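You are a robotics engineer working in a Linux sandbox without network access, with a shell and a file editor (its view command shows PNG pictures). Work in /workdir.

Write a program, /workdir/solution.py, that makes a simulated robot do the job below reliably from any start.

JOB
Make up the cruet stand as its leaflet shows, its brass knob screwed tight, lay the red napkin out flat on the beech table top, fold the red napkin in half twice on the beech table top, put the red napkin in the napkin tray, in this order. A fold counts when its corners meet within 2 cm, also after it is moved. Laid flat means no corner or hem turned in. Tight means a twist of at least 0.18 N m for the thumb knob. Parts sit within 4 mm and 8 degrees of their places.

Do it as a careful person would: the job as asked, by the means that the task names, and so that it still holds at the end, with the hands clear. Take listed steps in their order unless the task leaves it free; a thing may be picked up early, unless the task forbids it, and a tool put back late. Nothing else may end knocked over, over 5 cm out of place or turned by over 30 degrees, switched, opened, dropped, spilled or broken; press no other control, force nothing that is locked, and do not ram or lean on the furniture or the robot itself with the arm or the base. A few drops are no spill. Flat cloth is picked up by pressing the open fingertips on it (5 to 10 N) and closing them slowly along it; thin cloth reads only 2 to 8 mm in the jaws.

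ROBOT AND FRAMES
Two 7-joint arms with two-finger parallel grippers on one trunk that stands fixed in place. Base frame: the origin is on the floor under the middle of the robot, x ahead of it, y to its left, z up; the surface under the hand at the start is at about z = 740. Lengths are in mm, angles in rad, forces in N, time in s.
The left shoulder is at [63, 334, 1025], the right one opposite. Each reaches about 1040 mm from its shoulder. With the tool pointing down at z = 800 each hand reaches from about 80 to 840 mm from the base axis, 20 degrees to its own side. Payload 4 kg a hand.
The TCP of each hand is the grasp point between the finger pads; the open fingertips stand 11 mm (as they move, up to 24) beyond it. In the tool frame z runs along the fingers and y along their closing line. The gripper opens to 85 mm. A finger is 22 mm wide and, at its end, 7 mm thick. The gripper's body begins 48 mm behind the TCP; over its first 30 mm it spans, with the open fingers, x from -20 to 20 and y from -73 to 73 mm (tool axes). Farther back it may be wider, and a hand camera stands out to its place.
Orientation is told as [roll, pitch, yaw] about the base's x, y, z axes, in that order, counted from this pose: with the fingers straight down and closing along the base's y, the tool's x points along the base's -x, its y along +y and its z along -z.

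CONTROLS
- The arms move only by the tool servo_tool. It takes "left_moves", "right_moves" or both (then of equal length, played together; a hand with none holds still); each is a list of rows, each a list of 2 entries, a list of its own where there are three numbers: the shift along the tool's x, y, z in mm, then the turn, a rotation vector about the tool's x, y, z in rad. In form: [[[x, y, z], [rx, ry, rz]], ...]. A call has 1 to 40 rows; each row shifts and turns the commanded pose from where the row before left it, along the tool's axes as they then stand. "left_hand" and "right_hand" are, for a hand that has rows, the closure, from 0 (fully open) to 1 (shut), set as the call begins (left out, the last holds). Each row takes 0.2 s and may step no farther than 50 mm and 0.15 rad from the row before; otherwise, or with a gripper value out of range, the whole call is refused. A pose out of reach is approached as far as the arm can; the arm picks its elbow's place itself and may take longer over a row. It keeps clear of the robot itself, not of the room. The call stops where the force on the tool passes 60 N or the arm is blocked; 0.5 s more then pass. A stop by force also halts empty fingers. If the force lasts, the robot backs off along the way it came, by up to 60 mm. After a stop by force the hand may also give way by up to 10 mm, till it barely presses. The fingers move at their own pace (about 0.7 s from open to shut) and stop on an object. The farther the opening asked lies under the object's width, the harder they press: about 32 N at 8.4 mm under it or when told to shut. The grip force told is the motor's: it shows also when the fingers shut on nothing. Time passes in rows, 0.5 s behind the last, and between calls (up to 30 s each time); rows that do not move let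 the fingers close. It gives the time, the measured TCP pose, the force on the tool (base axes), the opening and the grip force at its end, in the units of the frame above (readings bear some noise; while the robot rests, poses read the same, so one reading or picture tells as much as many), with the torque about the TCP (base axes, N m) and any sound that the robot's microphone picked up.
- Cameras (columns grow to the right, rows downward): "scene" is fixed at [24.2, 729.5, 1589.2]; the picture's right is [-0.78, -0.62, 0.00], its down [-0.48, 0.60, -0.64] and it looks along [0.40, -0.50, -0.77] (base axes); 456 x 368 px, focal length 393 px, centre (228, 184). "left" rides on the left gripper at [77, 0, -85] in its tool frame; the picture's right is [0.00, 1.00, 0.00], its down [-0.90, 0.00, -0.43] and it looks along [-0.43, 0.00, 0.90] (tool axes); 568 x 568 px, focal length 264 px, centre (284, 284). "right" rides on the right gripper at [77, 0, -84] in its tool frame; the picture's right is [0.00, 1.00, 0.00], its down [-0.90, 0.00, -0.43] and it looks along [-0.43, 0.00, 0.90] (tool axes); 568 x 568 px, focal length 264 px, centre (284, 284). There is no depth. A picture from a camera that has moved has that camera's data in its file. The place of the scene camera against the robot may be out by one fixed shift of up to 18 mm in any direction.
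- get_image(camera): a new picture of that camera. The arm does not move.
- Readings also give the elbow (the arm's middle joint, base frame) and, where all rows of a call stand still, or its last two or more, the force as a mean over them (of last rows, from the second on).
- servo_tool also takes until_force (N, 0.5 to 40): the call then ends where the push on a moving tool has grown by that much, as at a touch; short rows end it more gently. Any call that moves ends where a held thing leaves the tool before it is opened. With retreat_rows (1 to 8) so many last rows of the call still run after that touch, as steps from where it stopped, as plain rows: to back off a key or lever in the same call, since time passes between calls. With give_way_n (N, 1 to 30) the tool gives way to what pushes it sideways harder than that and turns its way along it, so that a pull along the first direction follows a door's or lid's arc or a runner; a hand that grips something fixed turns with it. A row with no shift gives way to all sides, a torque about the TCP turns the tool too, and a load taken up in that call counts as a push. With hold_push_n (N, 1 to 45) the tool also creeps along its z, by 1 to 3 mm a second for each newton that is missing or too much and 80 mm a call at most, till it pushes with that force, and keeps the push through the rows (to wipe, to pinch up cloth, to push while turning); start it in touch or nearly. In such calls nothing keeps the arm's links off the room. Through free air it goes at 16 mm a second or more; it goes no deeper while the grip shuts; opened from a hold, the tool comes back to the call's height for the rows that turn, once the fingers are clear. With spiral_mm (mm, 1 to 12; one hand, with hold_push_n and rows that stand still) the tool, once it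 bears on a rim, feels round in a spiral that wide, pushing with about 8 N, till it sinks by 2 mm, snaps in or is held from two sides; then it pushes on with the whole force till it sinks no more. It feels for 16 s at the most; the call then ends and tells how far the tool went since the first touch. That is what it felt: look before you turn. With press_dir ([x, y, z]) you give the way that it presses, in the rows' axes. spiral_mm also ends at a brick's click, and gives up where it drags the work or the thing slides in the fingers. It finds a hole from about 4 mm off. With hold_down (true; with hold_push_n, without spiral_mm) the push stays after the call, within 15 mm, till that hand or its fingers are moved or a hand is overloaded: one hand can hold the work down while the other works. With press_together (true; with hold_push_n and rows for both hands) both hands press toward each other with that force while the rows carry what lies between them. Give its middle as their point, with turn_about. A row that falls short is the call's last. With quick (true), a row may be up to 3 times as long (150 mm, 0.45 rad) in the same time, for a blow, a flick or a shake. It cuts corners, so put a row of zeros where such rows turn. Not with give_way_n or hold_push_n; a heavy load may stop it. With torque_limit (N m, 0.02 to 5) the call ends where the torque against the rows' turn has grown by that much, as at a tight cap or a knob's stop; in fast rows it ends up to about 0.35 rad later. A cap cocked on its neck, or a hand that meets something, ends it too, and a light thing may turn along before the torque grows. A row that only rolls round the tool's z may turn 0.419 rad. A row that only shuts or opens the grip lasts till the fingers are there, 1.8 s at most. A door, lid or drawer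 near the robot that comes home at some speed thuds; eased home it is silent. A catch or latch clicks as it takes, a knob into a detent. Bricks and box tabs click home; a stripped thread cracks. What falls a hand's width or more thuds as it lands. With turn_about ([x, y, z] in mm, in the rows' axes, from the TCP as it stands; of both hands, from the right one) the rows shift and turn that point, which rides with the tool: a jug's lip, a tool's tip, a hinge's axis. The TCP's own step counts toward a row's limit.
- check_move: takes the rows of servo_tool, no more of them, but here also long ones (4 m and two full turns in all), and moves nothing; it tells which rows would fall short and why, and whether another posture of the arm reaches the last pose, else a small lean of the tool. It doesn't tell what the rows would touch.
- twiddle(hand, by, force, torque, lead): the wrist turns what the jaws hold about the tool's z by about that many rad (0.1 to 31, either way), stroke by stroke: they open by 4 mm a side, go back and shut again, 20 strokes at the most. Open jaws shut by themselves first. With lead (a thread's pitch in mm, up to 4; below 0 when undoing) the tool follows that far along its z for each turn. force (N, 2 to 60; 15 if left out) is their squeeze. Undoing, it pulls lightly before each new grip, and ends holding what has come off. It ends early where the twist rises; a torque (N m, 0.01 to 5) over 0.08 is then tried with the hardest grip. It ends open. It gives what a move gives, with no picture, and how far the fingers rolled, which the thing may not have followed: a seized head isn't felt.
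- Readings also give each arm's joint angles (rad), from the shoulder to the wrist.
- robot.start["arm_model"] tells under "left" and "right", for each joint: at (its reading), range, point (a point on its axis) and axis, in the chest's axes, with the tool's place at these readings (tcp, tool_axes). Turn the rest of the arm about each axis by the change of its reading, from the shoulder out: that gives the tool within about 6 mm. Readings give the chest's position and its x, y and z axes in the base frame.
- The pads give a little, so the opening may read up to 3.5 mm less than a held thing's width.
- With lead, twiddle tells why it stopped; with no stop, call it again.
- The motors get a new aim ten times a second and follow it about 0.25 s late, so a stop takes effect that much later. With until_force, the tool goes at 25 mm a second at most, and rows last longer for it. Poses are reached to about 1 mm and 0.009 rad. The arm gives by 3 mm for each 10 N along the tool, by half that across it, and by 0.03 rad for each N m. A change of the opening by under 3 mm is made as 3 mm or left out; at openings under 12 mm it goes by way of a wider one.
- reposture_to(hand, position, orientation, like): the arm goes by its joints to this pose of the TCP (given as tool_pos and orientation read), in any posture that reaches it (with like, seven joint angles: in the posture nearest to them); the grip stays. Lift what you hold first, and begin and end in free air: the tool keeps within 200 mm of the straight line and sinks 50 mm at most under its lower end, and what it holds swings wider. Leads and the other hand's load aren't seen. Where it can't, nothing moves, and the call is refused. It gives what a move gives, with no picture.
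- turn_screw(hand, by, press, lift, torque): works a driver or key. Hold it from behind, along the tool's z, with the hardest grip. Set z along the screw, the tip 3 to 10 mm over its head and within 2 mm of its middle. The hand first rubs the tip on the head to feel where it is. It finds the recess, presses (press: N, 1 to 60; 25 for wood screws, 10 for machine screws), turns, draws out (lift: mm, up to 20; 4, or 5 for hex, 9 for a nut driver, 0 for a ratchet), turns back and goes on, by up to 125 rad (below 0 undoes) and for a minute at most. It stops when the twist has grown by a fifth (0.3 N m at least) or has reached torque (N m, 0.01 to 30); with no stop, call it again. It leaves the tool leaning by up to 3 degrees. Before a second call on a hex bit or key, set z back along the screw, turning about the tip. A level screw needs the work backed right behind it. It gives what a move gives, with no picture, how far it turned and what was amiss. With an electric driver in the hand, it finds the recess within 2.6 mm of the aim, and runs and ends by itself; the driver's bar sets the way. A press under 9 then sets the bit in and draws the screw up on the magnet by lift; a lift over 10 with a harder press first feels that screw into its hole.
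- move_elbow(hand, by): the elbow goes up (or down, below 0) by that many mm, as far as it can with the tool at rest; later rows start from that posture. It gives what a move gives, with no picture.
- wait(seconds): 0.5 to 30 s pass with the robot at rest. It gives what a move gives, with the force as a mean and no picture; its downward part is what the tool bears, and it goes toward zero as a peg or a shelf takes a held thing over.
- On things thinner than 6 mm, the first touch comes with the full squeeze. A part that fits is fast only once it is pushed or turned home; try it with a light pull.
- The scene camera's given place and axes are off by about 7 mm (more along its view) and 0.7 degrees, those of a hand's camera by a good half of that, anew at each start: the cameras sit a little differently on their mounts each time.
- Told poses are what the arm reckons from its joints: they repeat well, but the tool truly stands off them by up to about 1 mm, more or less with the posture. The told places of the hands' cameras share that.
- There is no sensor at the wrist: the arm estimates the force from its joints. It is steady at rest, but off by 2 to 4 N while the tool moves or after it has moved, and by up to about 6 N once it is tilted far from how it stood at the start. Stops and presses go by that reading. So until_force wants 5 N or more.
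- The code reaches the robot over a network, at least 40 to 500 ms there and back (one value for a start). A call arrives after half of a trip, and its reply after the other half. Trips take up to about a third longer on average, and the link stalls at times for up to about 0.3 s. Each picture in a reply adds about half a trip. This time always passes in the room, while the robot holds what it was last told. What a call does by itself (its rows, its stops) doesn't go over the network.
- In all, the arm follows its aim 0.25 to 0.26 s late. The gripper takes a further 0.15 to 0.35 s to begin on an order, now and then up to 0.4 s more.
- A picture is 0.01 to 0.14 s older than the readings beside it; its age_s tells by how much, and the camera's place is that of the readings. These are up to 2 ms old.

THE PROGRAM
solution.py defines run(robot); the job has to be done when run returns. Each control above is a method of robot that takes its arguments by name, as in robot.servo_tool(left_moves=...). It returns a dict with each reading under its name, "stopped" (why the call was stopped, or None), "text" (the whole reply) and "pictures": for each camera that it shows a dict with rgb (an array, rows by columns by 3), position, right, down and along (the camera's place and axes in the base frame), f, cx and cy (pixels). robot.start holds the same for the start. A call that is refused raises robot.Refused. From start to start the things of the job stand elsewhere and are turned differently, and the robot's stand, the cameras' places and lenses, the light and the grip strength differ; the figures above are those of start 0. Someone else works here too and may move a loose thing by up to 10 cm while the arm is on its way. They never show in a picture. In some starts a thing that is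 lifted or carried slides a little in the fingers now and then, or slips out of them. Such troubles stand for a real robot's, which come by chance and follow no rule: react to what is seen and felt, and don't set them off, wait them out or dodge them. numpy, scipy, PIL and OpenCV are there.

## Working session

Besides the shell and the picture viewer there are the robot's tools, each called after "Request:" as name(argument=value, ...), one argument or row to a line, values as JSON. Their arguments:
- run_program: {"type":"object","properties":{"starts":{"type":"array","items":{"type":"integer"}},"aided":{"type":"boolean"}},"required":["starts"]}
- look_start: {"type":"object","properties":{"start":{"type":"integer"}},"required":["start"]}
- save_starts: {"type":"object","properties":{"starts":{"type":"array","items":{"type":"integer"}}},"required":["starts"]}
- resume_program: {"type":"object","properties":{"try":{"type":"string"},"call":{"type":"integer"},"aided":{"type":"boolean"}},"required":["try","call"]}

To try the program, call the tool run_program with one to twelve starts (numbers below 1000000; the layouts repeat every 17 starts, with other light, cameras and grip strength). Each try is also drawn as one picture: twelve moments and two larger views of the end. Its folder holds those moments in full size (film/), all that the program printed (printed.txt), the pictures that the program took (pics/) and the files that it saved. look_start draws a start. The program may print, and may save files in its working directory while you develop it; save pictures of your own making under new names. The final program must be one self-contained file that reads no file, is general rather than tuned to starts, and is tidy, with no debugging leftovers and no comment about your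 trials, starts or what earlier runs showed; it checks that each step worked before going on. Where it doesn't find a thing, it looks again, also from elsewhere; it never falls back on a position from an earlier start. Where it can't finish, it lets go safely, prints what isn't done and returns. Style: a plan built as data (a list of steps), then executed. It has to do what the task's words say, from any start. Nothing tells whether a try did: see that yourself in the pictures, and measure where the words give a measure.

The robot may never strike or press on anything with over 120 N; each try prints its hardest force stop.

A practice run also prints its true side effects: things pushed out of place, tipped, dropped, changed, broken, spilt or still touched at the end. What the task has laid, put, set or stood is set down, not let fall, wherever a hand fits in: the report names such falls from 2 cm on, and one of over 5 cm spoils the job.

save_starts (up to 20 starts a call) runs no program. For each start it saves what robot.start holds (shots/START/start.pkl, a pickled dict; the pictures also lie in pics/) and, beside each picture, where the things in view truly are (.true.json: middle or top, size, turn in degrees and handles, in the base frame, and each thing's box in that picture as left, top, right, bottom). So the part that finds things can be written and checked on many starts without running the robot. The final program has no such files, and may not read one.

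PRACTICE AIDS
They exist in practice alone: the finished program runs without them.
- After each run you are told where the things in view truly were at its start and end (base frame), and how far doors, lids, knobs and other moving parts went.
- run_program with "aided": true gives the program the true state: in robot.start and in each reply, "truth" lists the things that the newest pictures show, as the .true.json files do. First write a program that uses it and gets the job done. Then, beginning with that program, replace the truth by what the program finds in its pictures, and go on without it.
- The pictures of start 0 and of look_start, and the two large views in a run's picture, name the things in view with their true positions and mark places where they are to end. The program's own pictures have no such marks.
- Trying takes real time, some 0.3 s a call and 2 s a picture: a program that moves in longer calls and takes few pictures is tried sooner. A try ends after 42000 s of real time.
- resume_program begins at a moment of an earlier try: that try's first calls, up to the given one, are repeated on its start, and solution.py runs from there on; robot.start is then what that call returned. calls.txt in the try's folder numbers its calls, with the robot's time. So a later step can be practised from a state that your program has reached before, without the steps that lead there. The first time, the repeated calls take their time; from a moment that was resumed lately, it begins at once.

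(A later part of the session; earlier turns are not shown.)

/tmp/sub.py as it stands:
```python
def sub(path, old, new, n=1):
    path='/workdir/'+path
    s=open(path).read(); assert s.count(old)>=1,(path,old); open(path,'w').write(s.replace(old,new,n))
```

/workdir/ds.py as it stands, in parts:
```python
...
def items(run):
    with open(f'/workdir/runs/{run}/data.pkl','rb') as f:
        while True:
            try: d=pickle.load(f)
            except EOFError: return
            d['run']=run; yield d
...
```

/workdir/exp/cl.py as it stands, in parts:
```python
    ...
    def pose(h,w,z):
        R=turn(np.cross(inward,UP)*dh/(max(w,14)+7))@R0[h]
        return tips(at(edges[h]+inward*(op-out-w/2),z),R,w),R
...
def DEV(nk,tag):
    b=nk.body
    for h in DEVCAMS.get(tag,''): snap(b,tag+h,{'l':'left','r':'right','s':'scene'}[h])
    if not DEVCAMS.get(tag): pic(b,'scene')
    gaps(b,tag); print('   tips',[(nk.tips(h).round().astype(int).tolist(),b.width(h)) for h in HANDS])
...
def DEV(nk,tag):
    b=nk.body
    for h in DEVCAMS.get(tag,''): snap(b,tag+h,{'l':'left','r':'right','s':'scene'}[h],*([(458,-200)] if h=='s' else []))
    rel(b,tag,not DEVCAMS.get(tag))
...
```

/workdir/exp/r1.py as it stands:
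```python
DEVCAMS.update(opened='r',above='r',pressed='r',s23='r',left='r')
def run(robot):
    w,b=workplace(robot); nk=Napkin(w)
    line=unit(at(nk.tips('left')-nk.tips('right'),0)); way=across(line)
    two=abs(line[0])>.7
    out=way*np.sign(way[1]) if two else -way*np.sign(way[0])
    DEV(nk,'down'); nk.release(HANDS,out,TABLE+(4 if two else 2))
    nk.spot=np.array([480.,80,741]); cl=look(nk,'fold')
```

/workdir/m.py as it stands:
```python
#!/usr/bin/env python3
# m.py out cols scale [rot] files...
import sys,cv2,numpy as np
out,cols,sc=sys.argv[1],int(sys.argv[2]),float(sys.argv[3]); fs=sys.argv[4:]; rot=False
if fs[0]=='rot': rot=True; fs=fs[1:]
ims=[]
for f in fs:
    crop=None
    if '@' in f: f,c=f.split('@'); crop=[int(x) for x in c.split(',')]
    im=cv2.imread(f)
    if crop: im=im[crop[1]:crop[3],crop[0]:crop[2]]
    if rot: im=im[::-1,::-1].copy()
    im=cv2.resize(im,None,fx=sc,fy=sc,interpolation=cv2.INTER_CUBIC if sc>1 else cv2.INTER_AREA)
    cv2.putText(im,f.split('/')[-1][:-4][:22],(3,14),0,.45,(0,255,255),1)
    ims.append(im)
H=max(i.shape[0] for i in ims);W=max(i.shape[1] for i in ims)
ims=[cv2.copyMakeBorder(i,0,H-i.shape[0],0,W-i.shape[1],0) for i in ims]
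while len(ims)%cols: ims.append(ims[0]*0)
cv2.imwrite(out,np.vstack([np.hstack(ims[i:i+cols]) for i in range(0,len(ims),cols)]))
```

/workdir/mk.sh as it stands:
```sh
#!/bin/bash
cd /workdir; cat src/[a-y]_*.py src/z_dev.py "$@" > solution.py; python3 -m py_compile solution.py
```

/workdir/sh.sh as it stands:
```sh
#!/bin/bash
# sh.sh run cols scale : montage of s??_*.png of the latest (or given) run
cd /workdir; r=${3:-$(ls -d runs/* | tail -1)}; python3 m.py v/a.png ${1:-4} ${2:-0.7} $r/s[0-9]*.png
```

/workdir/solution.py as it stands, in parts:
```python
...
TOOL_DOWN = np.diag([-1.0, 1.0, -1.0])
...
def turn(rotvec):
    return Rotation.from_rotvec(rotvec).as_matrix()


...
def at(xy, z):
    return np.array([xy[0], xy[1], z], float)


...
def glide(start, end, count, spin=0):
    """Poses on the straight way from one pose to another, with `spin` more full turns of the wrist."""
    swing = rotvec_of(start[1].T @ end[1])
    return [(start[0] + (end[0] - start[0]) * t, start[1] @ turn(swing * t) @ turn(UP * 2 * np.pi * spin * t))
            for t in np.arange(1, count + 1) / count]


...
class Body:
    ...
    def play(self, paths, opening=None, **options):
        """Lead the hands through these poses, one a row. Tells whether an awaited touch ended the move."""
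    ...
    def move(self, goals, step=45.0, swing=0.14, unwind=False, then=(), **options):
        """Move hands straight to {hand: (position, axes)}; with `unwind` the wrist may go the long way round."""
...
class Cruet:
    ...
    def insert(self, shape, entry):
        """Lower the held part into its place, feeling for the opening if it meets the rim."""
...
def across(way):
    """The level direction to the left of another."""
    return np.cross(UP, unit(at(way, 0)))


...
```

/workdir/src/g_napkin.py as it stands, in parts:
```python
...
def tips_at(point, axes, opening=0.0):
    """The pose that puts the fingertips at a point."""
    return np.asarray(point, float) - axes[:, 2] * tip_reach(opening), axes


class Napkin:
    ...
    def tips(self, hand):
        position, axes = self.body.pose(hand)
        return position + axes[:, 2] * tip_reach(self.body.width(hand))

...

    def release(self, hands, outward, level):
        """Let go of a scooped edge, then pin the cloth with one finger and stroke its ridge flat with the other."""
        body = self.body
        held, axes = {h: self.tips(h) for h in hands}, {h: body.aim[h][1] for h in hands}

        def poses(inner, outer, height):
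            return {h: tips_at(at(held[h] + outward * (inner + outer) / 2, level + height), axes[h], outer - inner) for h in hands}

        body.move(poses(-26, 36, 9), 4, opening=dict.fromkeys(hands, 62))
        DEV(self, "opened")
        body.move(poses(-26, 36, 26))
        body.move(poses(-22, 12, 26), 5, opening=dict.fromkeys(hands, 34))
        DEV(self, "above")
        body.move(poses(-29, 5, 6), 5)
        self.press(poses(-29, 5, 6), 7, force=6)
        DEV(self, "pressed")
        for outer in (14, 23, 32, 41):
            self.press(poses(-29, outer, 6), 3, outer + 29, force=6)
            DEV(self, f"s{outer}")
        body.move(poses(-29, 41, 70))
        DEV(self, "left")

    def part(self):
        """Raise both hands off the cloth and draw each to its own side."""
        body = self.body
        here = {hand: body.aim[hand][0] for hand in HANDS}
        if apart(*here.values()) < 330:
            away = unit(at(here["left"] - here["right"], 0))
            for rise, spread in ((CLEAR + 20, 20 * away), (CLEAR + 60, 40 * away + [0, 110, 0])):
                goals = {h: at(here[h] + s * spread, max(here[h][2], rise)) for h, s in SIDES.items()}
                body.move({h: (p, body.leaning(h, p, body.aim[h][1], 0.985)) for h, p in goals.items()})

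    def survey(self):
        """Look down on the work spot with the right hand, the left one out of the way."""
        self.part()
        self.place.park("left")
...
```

Request:
resume_program(
  try="066_start0",
  call=210,
  aided=true,
)

```text
start 0: the program ran to its end; ended at 506 s after 24 calls; force stops 0; side effects: none; picture: runs/067_start0/film.png
truly, at the start (base frame, mm): cruet stand middle [625.0, 358.0, 803.0], turned -108.0 degrees; handle post middle [487.0, 543.0, 796.0], turned -90.0 degrees; salt shaker middle [344.0, 370.0, 778.0], turned -42.0 degrees; pepper shaker middle [376.0, 288.0, 778.0], turned 62.0 degrees; sesame oil cruet middle [481.0, 378.0, 784.0], turned -110.0 degrees; rice vinegar cruet middle [376.0, 443.0, 784.0], turned -11.0 degrees; thumb knob middle [441.0, 585.0, 751.0], turned -153.0 degrees; red napkin middle [765.0, -213.0, 770.0], its own corners [[749.0, -84.0, 759.0], [663.0, -251.0, 756.0], [801.0, -341.0, 757.0], [862.0, -172.0, 757.0]], 32% lying open; beech table top top [648.0, 100.0, 740.0], turned -90.0 degrees; napkin tray top [458.0, -220.0, 745.0], turned -90.0 degrees; napkin tray middle [458.0, -220.0, 754.0], turned -90.0 degrees; peg board middle [457.0, 543.0, 755.0], turned -90.0 degrees; leaflet middle [848.0, 332.0, 873.0], turned -89.0 degrees
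truly, at the end (base frame, mm): cruet stand middle [625.0, 358.0, 803.0], turned -108.0 degrees; handle post middle [487.0, 543.0, 796.0], turned -90.0 degrees; salt shaker middle [344.0, 370.0, 778.0], turned -42.0 degrees; pepper shaker middle [335.0, 536.0, 778.0], turned 61.0 degrees; sesame oil cruet middle [481.0, 378.0, 784.0], turned -110.0 degrees; rice vinegar cruet middle [376.0, 443.0, 784.0], turned -11.0 degrees; thumb knob middle [441.0, 585.0, 751.0], turned -153.0 degrees; red napkin middle [474.0, 92.0, 743.0], its own corners [[351.0, 226.0, 746.0], [369.0, 226.0, 743.0], [449.0, -68.0, 742.0], [429.0, -78.0, 741.0]], 51% lying open; beech table top top [648.0, 100.0, 740.0], turned -90.0 degrees; napkin tray top [458.0, -220.0, 745.0], turned -90.0 degrees; peg board middle [457.0, 543.0, 755.0], turned -90.0 degrees; napkin tray middle [458.0, -220.0, 754.0], turned -90.0 degrees
down     [[355, 227, 745], [409, 229, 758], [472, -58, 754], [432, -76, 741]]
   tips [([413, 210, 752], 2.6), ([468, -40, 751], 2.0)]
opened   [[355, 227, 745], [389, 223, 745], [458, -65, 743], [432, -77, 741]]
above    [[355, 227, 745], [389, 223, 745], [458, -65, 743], [432, -77, 741]]
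pressed  [[355, 227, 746], [381, 219, 742], [455, -66, 741], [432, -77, 741]]
s14      [[351, 225, 745], [372, 217, 743], [448, -68, 741], [430, -78, 741]]
s23      [[351, 225, 746], [369, 220, 744], [446, -68, 741], [429, -78, 741]]
s32      [[351, 225, 746], [367, 221, 742], [449, -68, 742], [430, -78, 741]]
s41      [[351, 226, 746], [370, 226, 744], [449, -68, 742], [429, -78, 741]]
left     [[351, 226, 746], [369, 226, 743], [449, -68, 742], [429, -78, 741]]
fold     [[351, 226, 746], [369, 226, 743], [449, -68, 742], [429, -78, 741]] gaps [18, 22, 313, 304, 309, 309]
   call 24 t 505.8 open 0.51 area 0.482
```

```bash
cd /workdir && ./sh.sh 3 0.8
```

```text
(no output)
```

View /workdir/v/a.png

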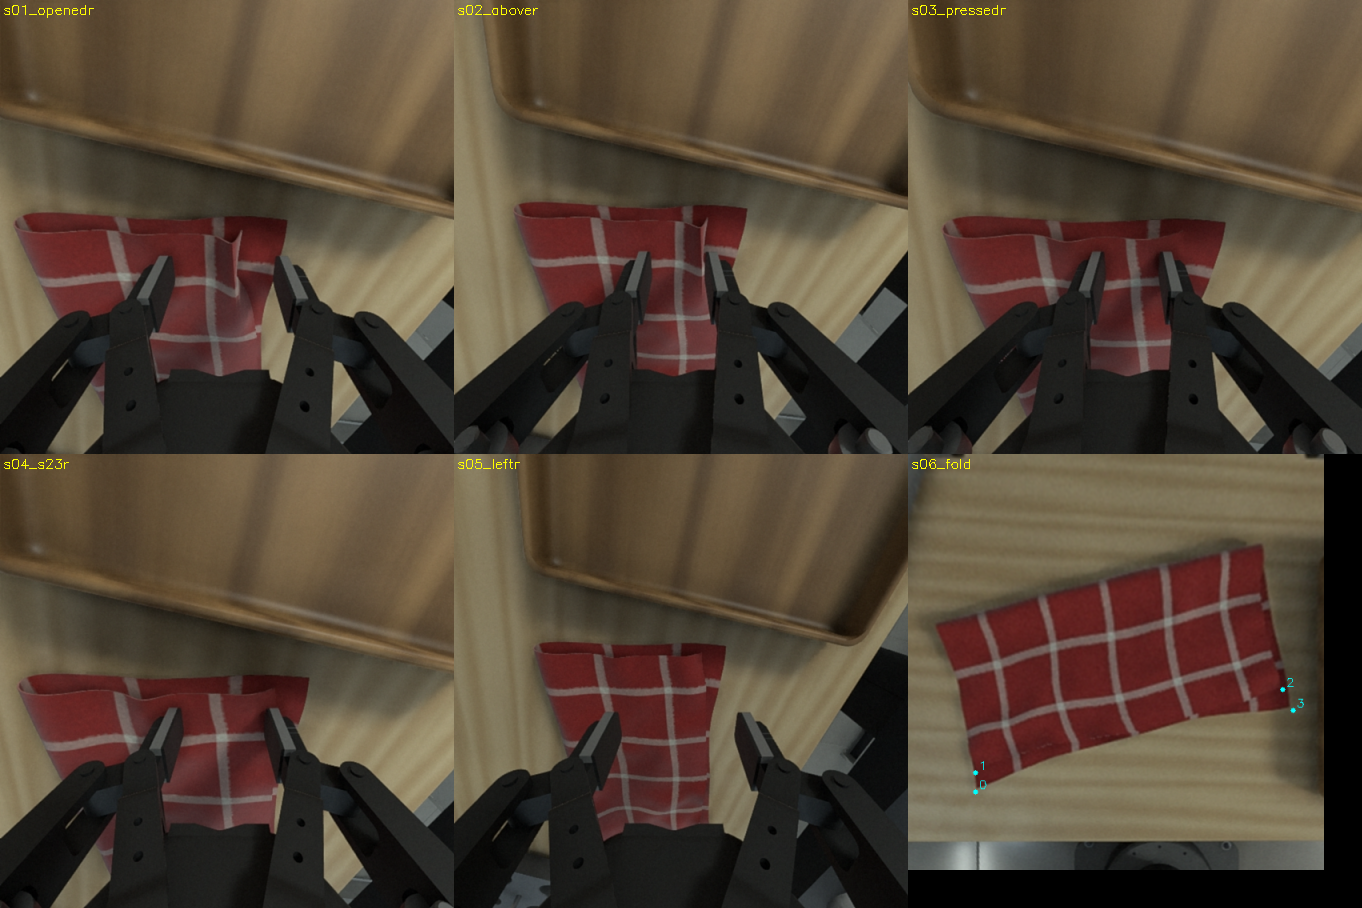

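```bash
cd /workdir; cat > /tmp/e.py <<'E'
s=open('src/g_napkin.py').read()
i=s.index('    def release('); j=s.index('    def part(')
s=s[:i]+'''    def release(self, hands, outward, level):
        """Let go of a scooped edge, then pin the cloth with one finger and stroke its ridge flat with the other."""
        body = self.body
        held, axes = {h: self.tips(h) for h in hands}, {h: body.aim[h][1] for h in hands}

        def poses(inner, outer, height, tilt=0.0):
            opening, lean = outer - inner, turn(across(outward) * -tilt)
            height += (opening / 2 + 7) * np.sin(tilt)
            return {h: tips_at(at(held[h] + outward * (inner + opening / 2 * np.cos(tilt)), level + height), lean @ axes[h], opening)
                    for h in hands}

        def bear(inner, outer, tilt, rows):
            shift = {h: p - self.shape[h][0] for h, (p, _) in poses(inner, outer, 0, tilt).items()}
            self.shape = poses(inner, outer, 0, tilt)
            body.play({h: glide(body.aim[h], (at(p, body.aim[h][0][2] + shift[h][2]), r), rows) for h, (p, r) in self.shape.items()},
                      dict.fromkeys(hands, outer - inner), hold_push_n=6)
            body.aim.update({hand: body.pose(hand) for hand in hands})

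        body.move(poses(-20, 28, 9), 4, opening=dict.fromkeys(hands, 48))
        DEV(self, "opened")
        body.move(poses(-20, 28, 26))
        body.move(poses(-40, 8, 12, 0.36))
        body.move(poses(-40, 8, 4, 0.36))
        self.shape = poses(-40, 8, 0, 0.36)
        bear(-40, 8, 0.36, 6)
        DEV(self, "above")
        bear(-40, 8, 0.0, 8)
        DEV(self, "pressed")
        for outer in (18, 28, 36):
            bear(-40, outer, 0.0, 4)
            DEV(self, f"s{outer}")
        body.move(poses(-40, 36, 70))
        DEV(self, "left")

'''+s[j:]
open('src/g_napkin.py','w').write(s)
E
python3 /tmp/e.py; sed -i "1s/.*/DEVCAMS.update(opened='r',above='r',pressed='r',s18='r',left='r')/" exp/r1.py; ./mk.sh exp/cl.py exp/r1.py; python3 - <<'E'
import sys; sys.path.insert(0,'/workdir')
from solution import *
o=np.array([1.,0,0]); print((turn(across(o)*-0.36)@TOOL_DOWN)[:,2], turn(across(o)*-0.36)@o)
E
```

```text
[ 0.35227423  0.         -0.93589682] [0.93589682 0.         0.35227423]
```

Request:
resume_program(
  try="066_start0",
  call=210,
  aided=true,
)

```text
start 0: the program ran to its end; ended at 506 s after 23 calls; force stops 0; side effects: none; picture: runs/068_start0/film.png
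truly, at the start (base frame, mm): cruet stand middle [625.0, 358.0, 803.0], turned -108.0 degrees; handle post middle [487.0, 543.0, 796.0], turned -90.0 degrees; salt shaker middle [344.0, 370.0, 778.0], turned -42.0 degrees; pepper shaker middle [376.0, 288.0, 778.0], turned 62.0 degrees; sesame oil cruet middle [481.0, 378.0, 784.0], turned -110.0 degrees; rice vinegar cruet middle [376.0, 443.0, 784.0], turned -11.0 degrees; thumb knob middle [441.0, 585.0, 751.0], turned -153.0 degrees; red napkin middle [765.0, -213.0, 770.0], its own corners [[749.0, -84.0, 759.0], [663.0, -251.0, 756.0], [801.0, -341.0, 757.0], [862.0, -172.0, 757.0]], 32% lying open; beech table top top [648.0, 100.0, 740.0], turned -90.0 degrees; napkin tray top [458.0, -220.0, 745.0], turned -90.0 degrees; napkin tray middle [458.0, -220.0, 754.0], turned -90.0 degrees; peg board middle [457.0, 543.0, 755.0], turned -90.0 degrees; leaflet middle [848.0, 332.0, 873.0], turned -89.0 degrees
truly, at the end (base frame, mm): cruet stand middle [625.0, 358.0, 803.0], turned -108.0 degrees; handle post middle [487.0, 543.0, 796.0], turned -90.0 degrees; salt shaker middle [344.0, 370.0, 778.0], turned -42.0 degrees; pepper shaker middle [335.0, 536.0, 778.0], turned 61.0 degrees; sesame oil cruet middle [481.0, 378.0, 784.0], turned -110.0 degrees; rice vinegar cruet middle [376.0, 443.0, 784.0], turned -11.0 degrees; thumb knob middle [441.0, 585.0, 751.0], turned -153.0 degrees; red napkin middle [470.0, 91.0, 743.0], its own corners [[348.0, 225.0, 746.0], [392.0, 218.0, 742.0], [436.0, -64.0, 742.0], [426.0, -78.0, 741.0]], 51% lying open; beech table top top [648.0, 100.0, 740.0], turned -90.0 degrees; napkin tray top [458.0, -220.0, 745.0], turned -90.0 degrees; peg board middle [457.0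, 543.0, 755.0], turned -90.0 degrees; napkin tray middle [458.0, -220.0, 754.0], turned -90.0 degrees
down     [[355, 227, 745], [409, 229, 758], [472, -58, 754], [432, -76, 741]]
   tips [([413, 210, 752], 2.6), ([468, -40, 751], 2.0)]
opened   [[355, 227, 745], [389, 223, 745], [457, -65, 743], [432, -77, 741]]
above    [[355, 227, 745], [388, 223, 745], [456, -65, 743], [432, -77, 741]]
pressed  [[355, 227, 746], [399, 226, 741], [436, -62, 742], [427, -76, 741]]
s18      [[353, 227, 745], [396, 226, 741], [435, -63, 742], [427, -77, 741]]
s28      [[350, 225, 745], [394, 223, 742], [435, -63, 741], [427, -77, 741]]
s36      [[349, 225, 746], [393, 218, 742], [434, -63, 741], [426, -77, 741]]
left     [[348, 225, 746], [392, 218, 742], [436, -64, 742], [426, -78, 741]]
fold     [[348, 225, 746], [392, 218, 742], [436, -64, 742], [426, -78, 741]] gaps [44, 17, 312, 285, 302, 297]
   call 23 t 505.3 open 0.51 area 0.476
```

Request:
resume_program(
  try="065_start0",
  call=244,
  aided=true,
)

```text
start 0: the program ran to its end; ended at 564 s after 23 calls; force stops 0; side effects: none; picture: runs/069_start0/film.png
truly, at the start (base frame, mm): cruet stand middle [625.0, 358.0, 803.0], turned -108.0 degrees; handle post middle [487.0, 543.0, 796.0], turned -90.0 degrees; salt shaker middle [344.0, 370.0, 778.0], turned -42.0 degrees; pepper shaker middle [376.0, 288.0, 778.0], turned 62.0 degrees; sesame oil cruet middle [481.0, 378.0, 784.0], turned -110.0 degrees; rice vinegar cruet middle [376.0, 443.0, 784.0], turned -11.0 degrees; thumb knob middle [441.0, 585.0, 751.0], turned -153.0 degrees; red napkin middle [765.0, -213.0, 770.0], its own corners [[749.0, -84.0, 759.0], [663.0, -251.0, 756.0], [801.0, -341.0, 757.0], [862.0, -172.0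, 757.0]], 32% lying open; beech table top top [648.0, 100.0, 740.0], turned -90.0 degrees; napkin tray top [458.0, -220.0, 745.0], turned -90.0 degrees; napkin tray middle [458.0, -220.0, 754.0], turned -90.0 degrees; peg board middle [457.0, 543.0, 755.0], turned -90.0 degrees; leaflet middle [848.0, 332.0, 873.0], turned -89.0 degrees
truly, at the end (base frame, mm): cruet stand middle [625.0, 358.0, 803.0], turned -108.0 degrees; handle post middle [487.0, 543.0, 796.0], turned -90.0 degrees; salt shaker middle [344.0, 370.0, 778.0], turned -42.0 degrees; pepper shaker middle [335.0, 536.0, 778.0], turned 61.0 degrees; sesame oil cruet middle [481.0, 378.0, 784.0], turned -110.0 degrees; rice vinegar cruet middle [376.0, 443.0, 784.0], turned -11.0 degrees; thumb knob middle [441.0, 585.0, 751.0], turned -153.0 degrees; red napkin middle [473.0, 105.0, 744.0], its own corners [[396.0, 182.0, 746.0], [407.0, 176.0, 746.0], [392.0, 171.0, 742.0], [393.0, 185.0, 741.0]], 29% lying open; beech table top top [648.0, 100.0, 740.0], turned -90.0 degrees; napkin tray top [458.0, -220.0, 745.0], turned -90.0 degrees; peg board middle [457.0, 543.0, 755.0], turned -90.0 degrees; napkin tray middle [458.0, -220.0, 754.0], turned -90.0 degrees
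down     [391, 130, 756] [[18, 1, 2], [1, 31, -14], [2, 44, -15]] spread 48
   tips [([530, 136, 753], 9.2), ([414, 131, 753], 2.6)]
opened   [397, 164, 747] [[15, -6, 1], [-5, -3, -5], [-4, 10, -6]] spread 25
above    [401, 172, 747] [[15, -7, 1], [-6, -4, -5], [-4, 10, -6]] spread 26
pressed  [402, 179, 747] [[15, -6, 1], [-6, -8, -6], [-3, 5, -6]] spread 22
s18      [402, 180, 745] [[13, -4, 0], [-6, -10, -5], [-4, 4, -4]] spread 20
s28      [399, 179, 746] [[13, -3, -1], [-5, -9, -6], [-4, 4, -5]] spread 19
s36      [396, 181, 742] [[14, -3, 0], [-4, -10, -2], [-3, 4, -1]] spread 19
left     [396, 182, 746] [[11, -6, 0], [-4, -11, -4], [-3, 3, -5]] spread 17
fold     [[396, 182, 746], [407, 176, 746], [392, 171, 742], [393, 185, 741]] gaps [12, 14, 6, 16, 12, 17]
   call 23 t 563.9 open 0.29 area 0.254
```

```bash
cd /workdir && python3 m.py v/a.png 6 0.55 runs/068_start0/s0*.png runs/069_start0/s0*.png
```

```text
(no output)
```

View /workdir/v/a.png

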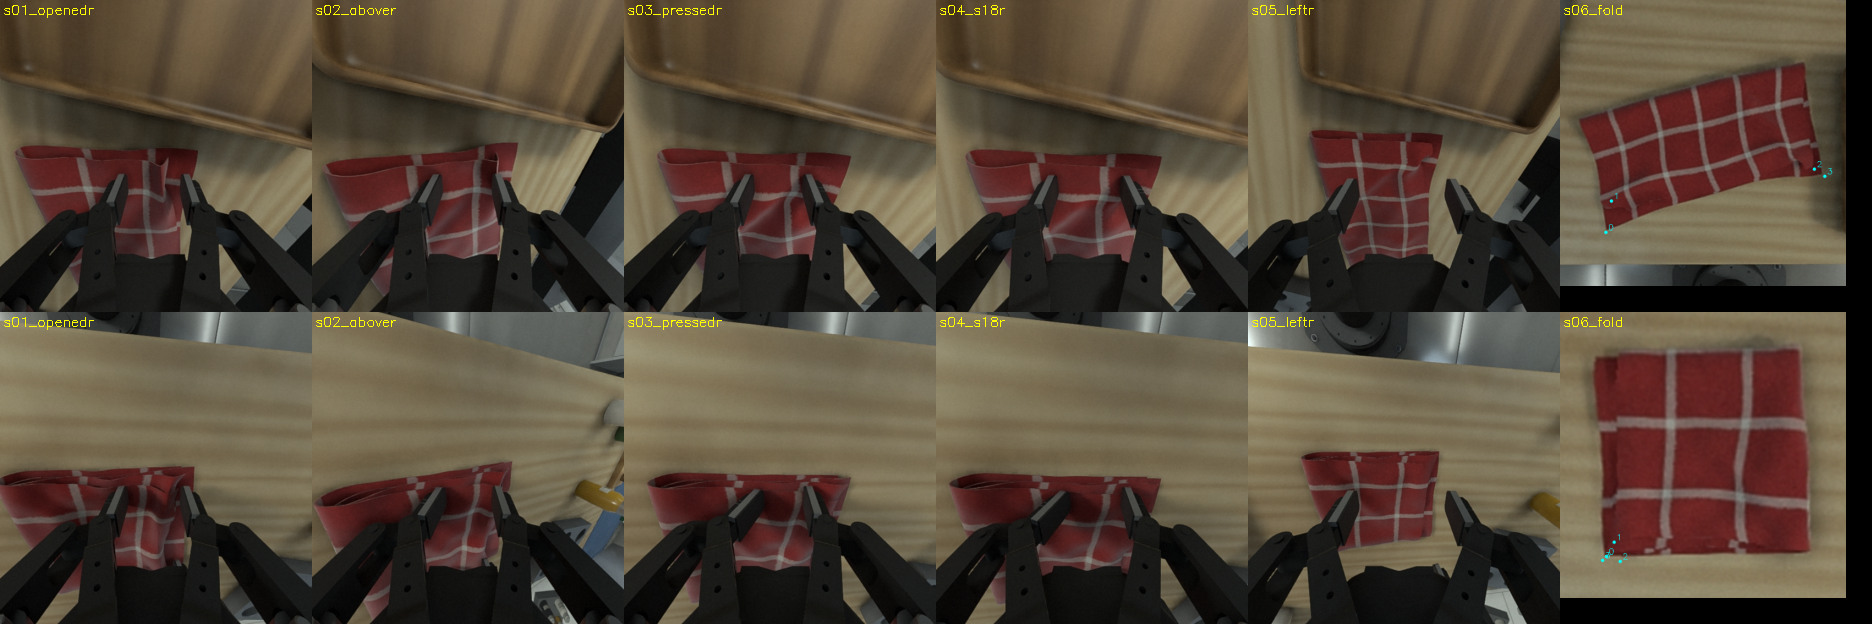

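```bash
cd /workdir; cat > /tmp/e.py <<'E'
import sys; sys.path.insert(0,'/tmp')
from sub import sub
s=open('src/g_napkin.py').read()
i=s.index('        body.move(poses(-20, 28, 9)'); j=s.index('    def part(')
s=s[:i]+'''        body.move(poses(-15, 15, 9), 4, opening=dict.fromkeys(hands, 30))
        DEV(self, "opened")
        body.move(poses(-15, 15, 26))
        body.move(poses(-38, 12, 26), 8, opening=dict.fromkeys(hands, 50))
        body.move(poses(-38, 12, 4, 0.36))
        self.shape = poses(-38, 12, 0, 0.36)
        bear(-38, 12, 0.36, 6)
        DEV(self, "above")
        for outer, tilt in ((12, 0.28), (7, 0.16), (2, 0.0)):
            bear(-38, outer, tilt, 4)
            DEV(self, f"t{tilt}")
        for outer in (12, 22, 32):
            bear(-38, outer, 0.0, 4)
            DEV(self, f"s{outer}")
        body.move(poses(-38, 32, 70))
        DEV(self, "left")

'''+s[j:]
open('src/g_napkin.py','w').write(s)
E
python3 /tmp/e.py; sed -i "1s/.*/DEVCAMS.update({'opened':'lr','above':'lr','t0.16':'lr','t0.0':'lr','s22':'lr'})/" exp/r1.py; ./mk.sh exp/cl.py exp/r1.py
cat > cm.sh <<'E'
#!/bin/bash
# cropped montage of hand views of the latest run: cm.sh cols scale
cd /workdir; d=$(ls -d runs/*/ | tail -1); f=""
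for p in $d/s??_*.png; do case $p in *[lr].png) f="$f $p@164,190,404,390";; *) f="$f $p";; esac; done
python3 m.py v/a.png $1 $2 $f
E
chmod +x cm.sh; cat m.py
```

```text
#!/usr/bin/env python3
# m.py out cols scale [rot] files...
import sys,cv2,numpy as np
out,cols,sc=sys.argv[1],int(sys.argv[2]),float(sys.argv[3]); fs=sys.argv[4:]; rot=False
if fs[0]=='rot': rot=True; fs=fs[1:]
ims=[]
for f in fs:
    crop=None
    if '@' in f: f,c=f.split('@'); crop=[int(x) for x in c.split(',')]
    im=cv2.imread(f)
    if crop: im=im[crop[1]:crop[3],crop[0]:crop[2]]
    if rot: im=im[::-1,::-1].copy()
    im=cv2.resize(im,None,fx=sc,fy=sc,interpolation=cv2.INTER_CUBIC if sc>1 else cv2.INTER_AREA)
    cv2.putText(im,f.split('/')[-1][:-4][:22],(3,14),0,.45,(0,255,255),1)
    ims.append(im)
H=max(i.shape[0] for i in ims);W=max(i.shape[1] for i in ims)
ims=[cv2.copyMakeBorder(i,0,H-i.shape[0],0,W-i.shape[1],0) for i in ims]
while len(ims)%cols: ims.append(ims[0]*0)
cv2.imwrite(out,np.vstack([np.hstack(ims[i:i+cols]) for i in range(0,len(ims),cols)]))
```

Request:
resume_program(
  try="066_start0",
  call=210,
  aided=true,
)

```text
start 0: the program ran to its end; ended at 512 s after 32 calls; force stops 0; side effects: none; picture: runs/070_start0/film.png
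truly, at the start (base frame, mm): cruet stand middle [625.0, 358.0, 803.0], turned -108.0 degrees; handle post middle [487.0, 543.0, 796.0], turned -90.0 degrees; salt shaker middle [344.0, 370.0, 778.0], turned -42.0 degrees; pepper shaker middle [376.0, 288.0, 778.0], turned 62.0 degrees; sesame oil cruet middle [481.0, 378.0, 784.0], turned -110.0 degrees; rice vinegar cruet middle [376.0, 443.0, 784.0], turned -11.0 degrees; thumb knob middle [441.0, 585.0, 751.0], turned -153.0 degrees; red napkin middle [765.0, -213.0, 770.0], its own corners [[749.0, -84.0, 759.0], [663.0, -251.0, 756.0], [801.0, -341.0, 757.0], [862.0, -172.0, 757.0]], 32% lying open; beech table top top [648.0, 100.0, 740.0], turned -90.0 degrees; napkin tray top [458.0, -220.0, 745.0], turned -90.0 degrees; napkin tray middle [458.0, -220.0, 754.0], turned -90.0 degrees; peg board middle [457.0, 543.0, 755.0], turned -90.0 degrees; leaflet middle [848.0, 332.0, 873.0], turned -89.0 degrees
truly, at the end (base frame, mm): cruet stand middle [625.0, 358.0, 803.0], turned -108.0 degrees; handle post middle [487.0, 543.0, 796.0], turned -90.0 degrees; salt shaker middle [344.0, 370.0, 778.0], turned -42.0 degrees; pepper shaker middle [335.0, 536.0, 778.0], turned 61.0 degrees; sesame oil cruet middle [481.0, 378.0, 784.0], turned -110.0 degrees; rice vinegar cruet middle [376.0, 443.0, 784.0], turned -11.0 degrees; thumb knob middle [441.0, 585.0, 751.0], turned -153.0 degrees; red napkin middle [467.0, 91.0, 743.0], its own corners [[343.0, 222.0, 746.0], [360.0, 220.0, 743.0], [435.0, -69.0, 742.0], [423.0, -78.0, 741.0]], 51% lying open; beech table top top [648.0, 100.0, 740.0], turned -90.0 degrees; napkin tray top [458.0, -220.0, 745.0], turned -90.0 degrees; peg board middle [457.0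, 543.0, 755.0], turned -90.0 degrees; napkin tray middle [458.0, -220.0, 754.0], turned -90.0 degrees
down     [[355, 227, 745], [409, 229, 758], [472, -58, 754], [432, -76, 741]]
   tips [([413, 210, 752], 2.6), ([468, -40, 751], 2.0)]
opened   [[355, 227, 745], [389, 223, 746], [457, -66, 744], [432, -77, 741]]
above    [[355, 227, 745], [388, 223, 745], [453, -66, 744], [429, -76, 741]]
t0.28    [[353, 226, 745], [387, 221, 743], [447, -66, 744], [427, -76, 741]]
t0.16    [[353, 226, 746], [379, 214, 742], [441, -66, 742], [424, -77, 741]]
t0.0     [[353, 226, 745], [382, 219, 745], [439, -66, 742], [427, -76, 741]]
s12      [[349, 225, 745], [375, 217, 745], [435, -66, 742], [425, -76, 741]]
s22      [[347, 223, 745], [365, 217, 745], [434, -67, 742], [424, -77, 741]]
s32      [[343, 222, 746], [359, 218, 742], [434, -68, 742], [423, -77, 741]]
left     [[343, 222, 746], [360, 220, 743], [435, -69, 742], [423, -78, 741]]
fold     [[343, 222, 746], [360, 220, 743], [435, -69, 742], [423, -78, 741]] gaps [17, 15, 310, 298, 305, 304]
   call 32 t 511.3 open 0.51 area 0.479
```

```bash
cd /workdir && d=$(ls -d runs/*/ | tail -1); python3 m.py v/a.png 5 1.4 $(for p in $d/s??_*l.png $d/s??_*r.png; do echo $p@164,190,404,390; done)
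```

```text
(no output)
```

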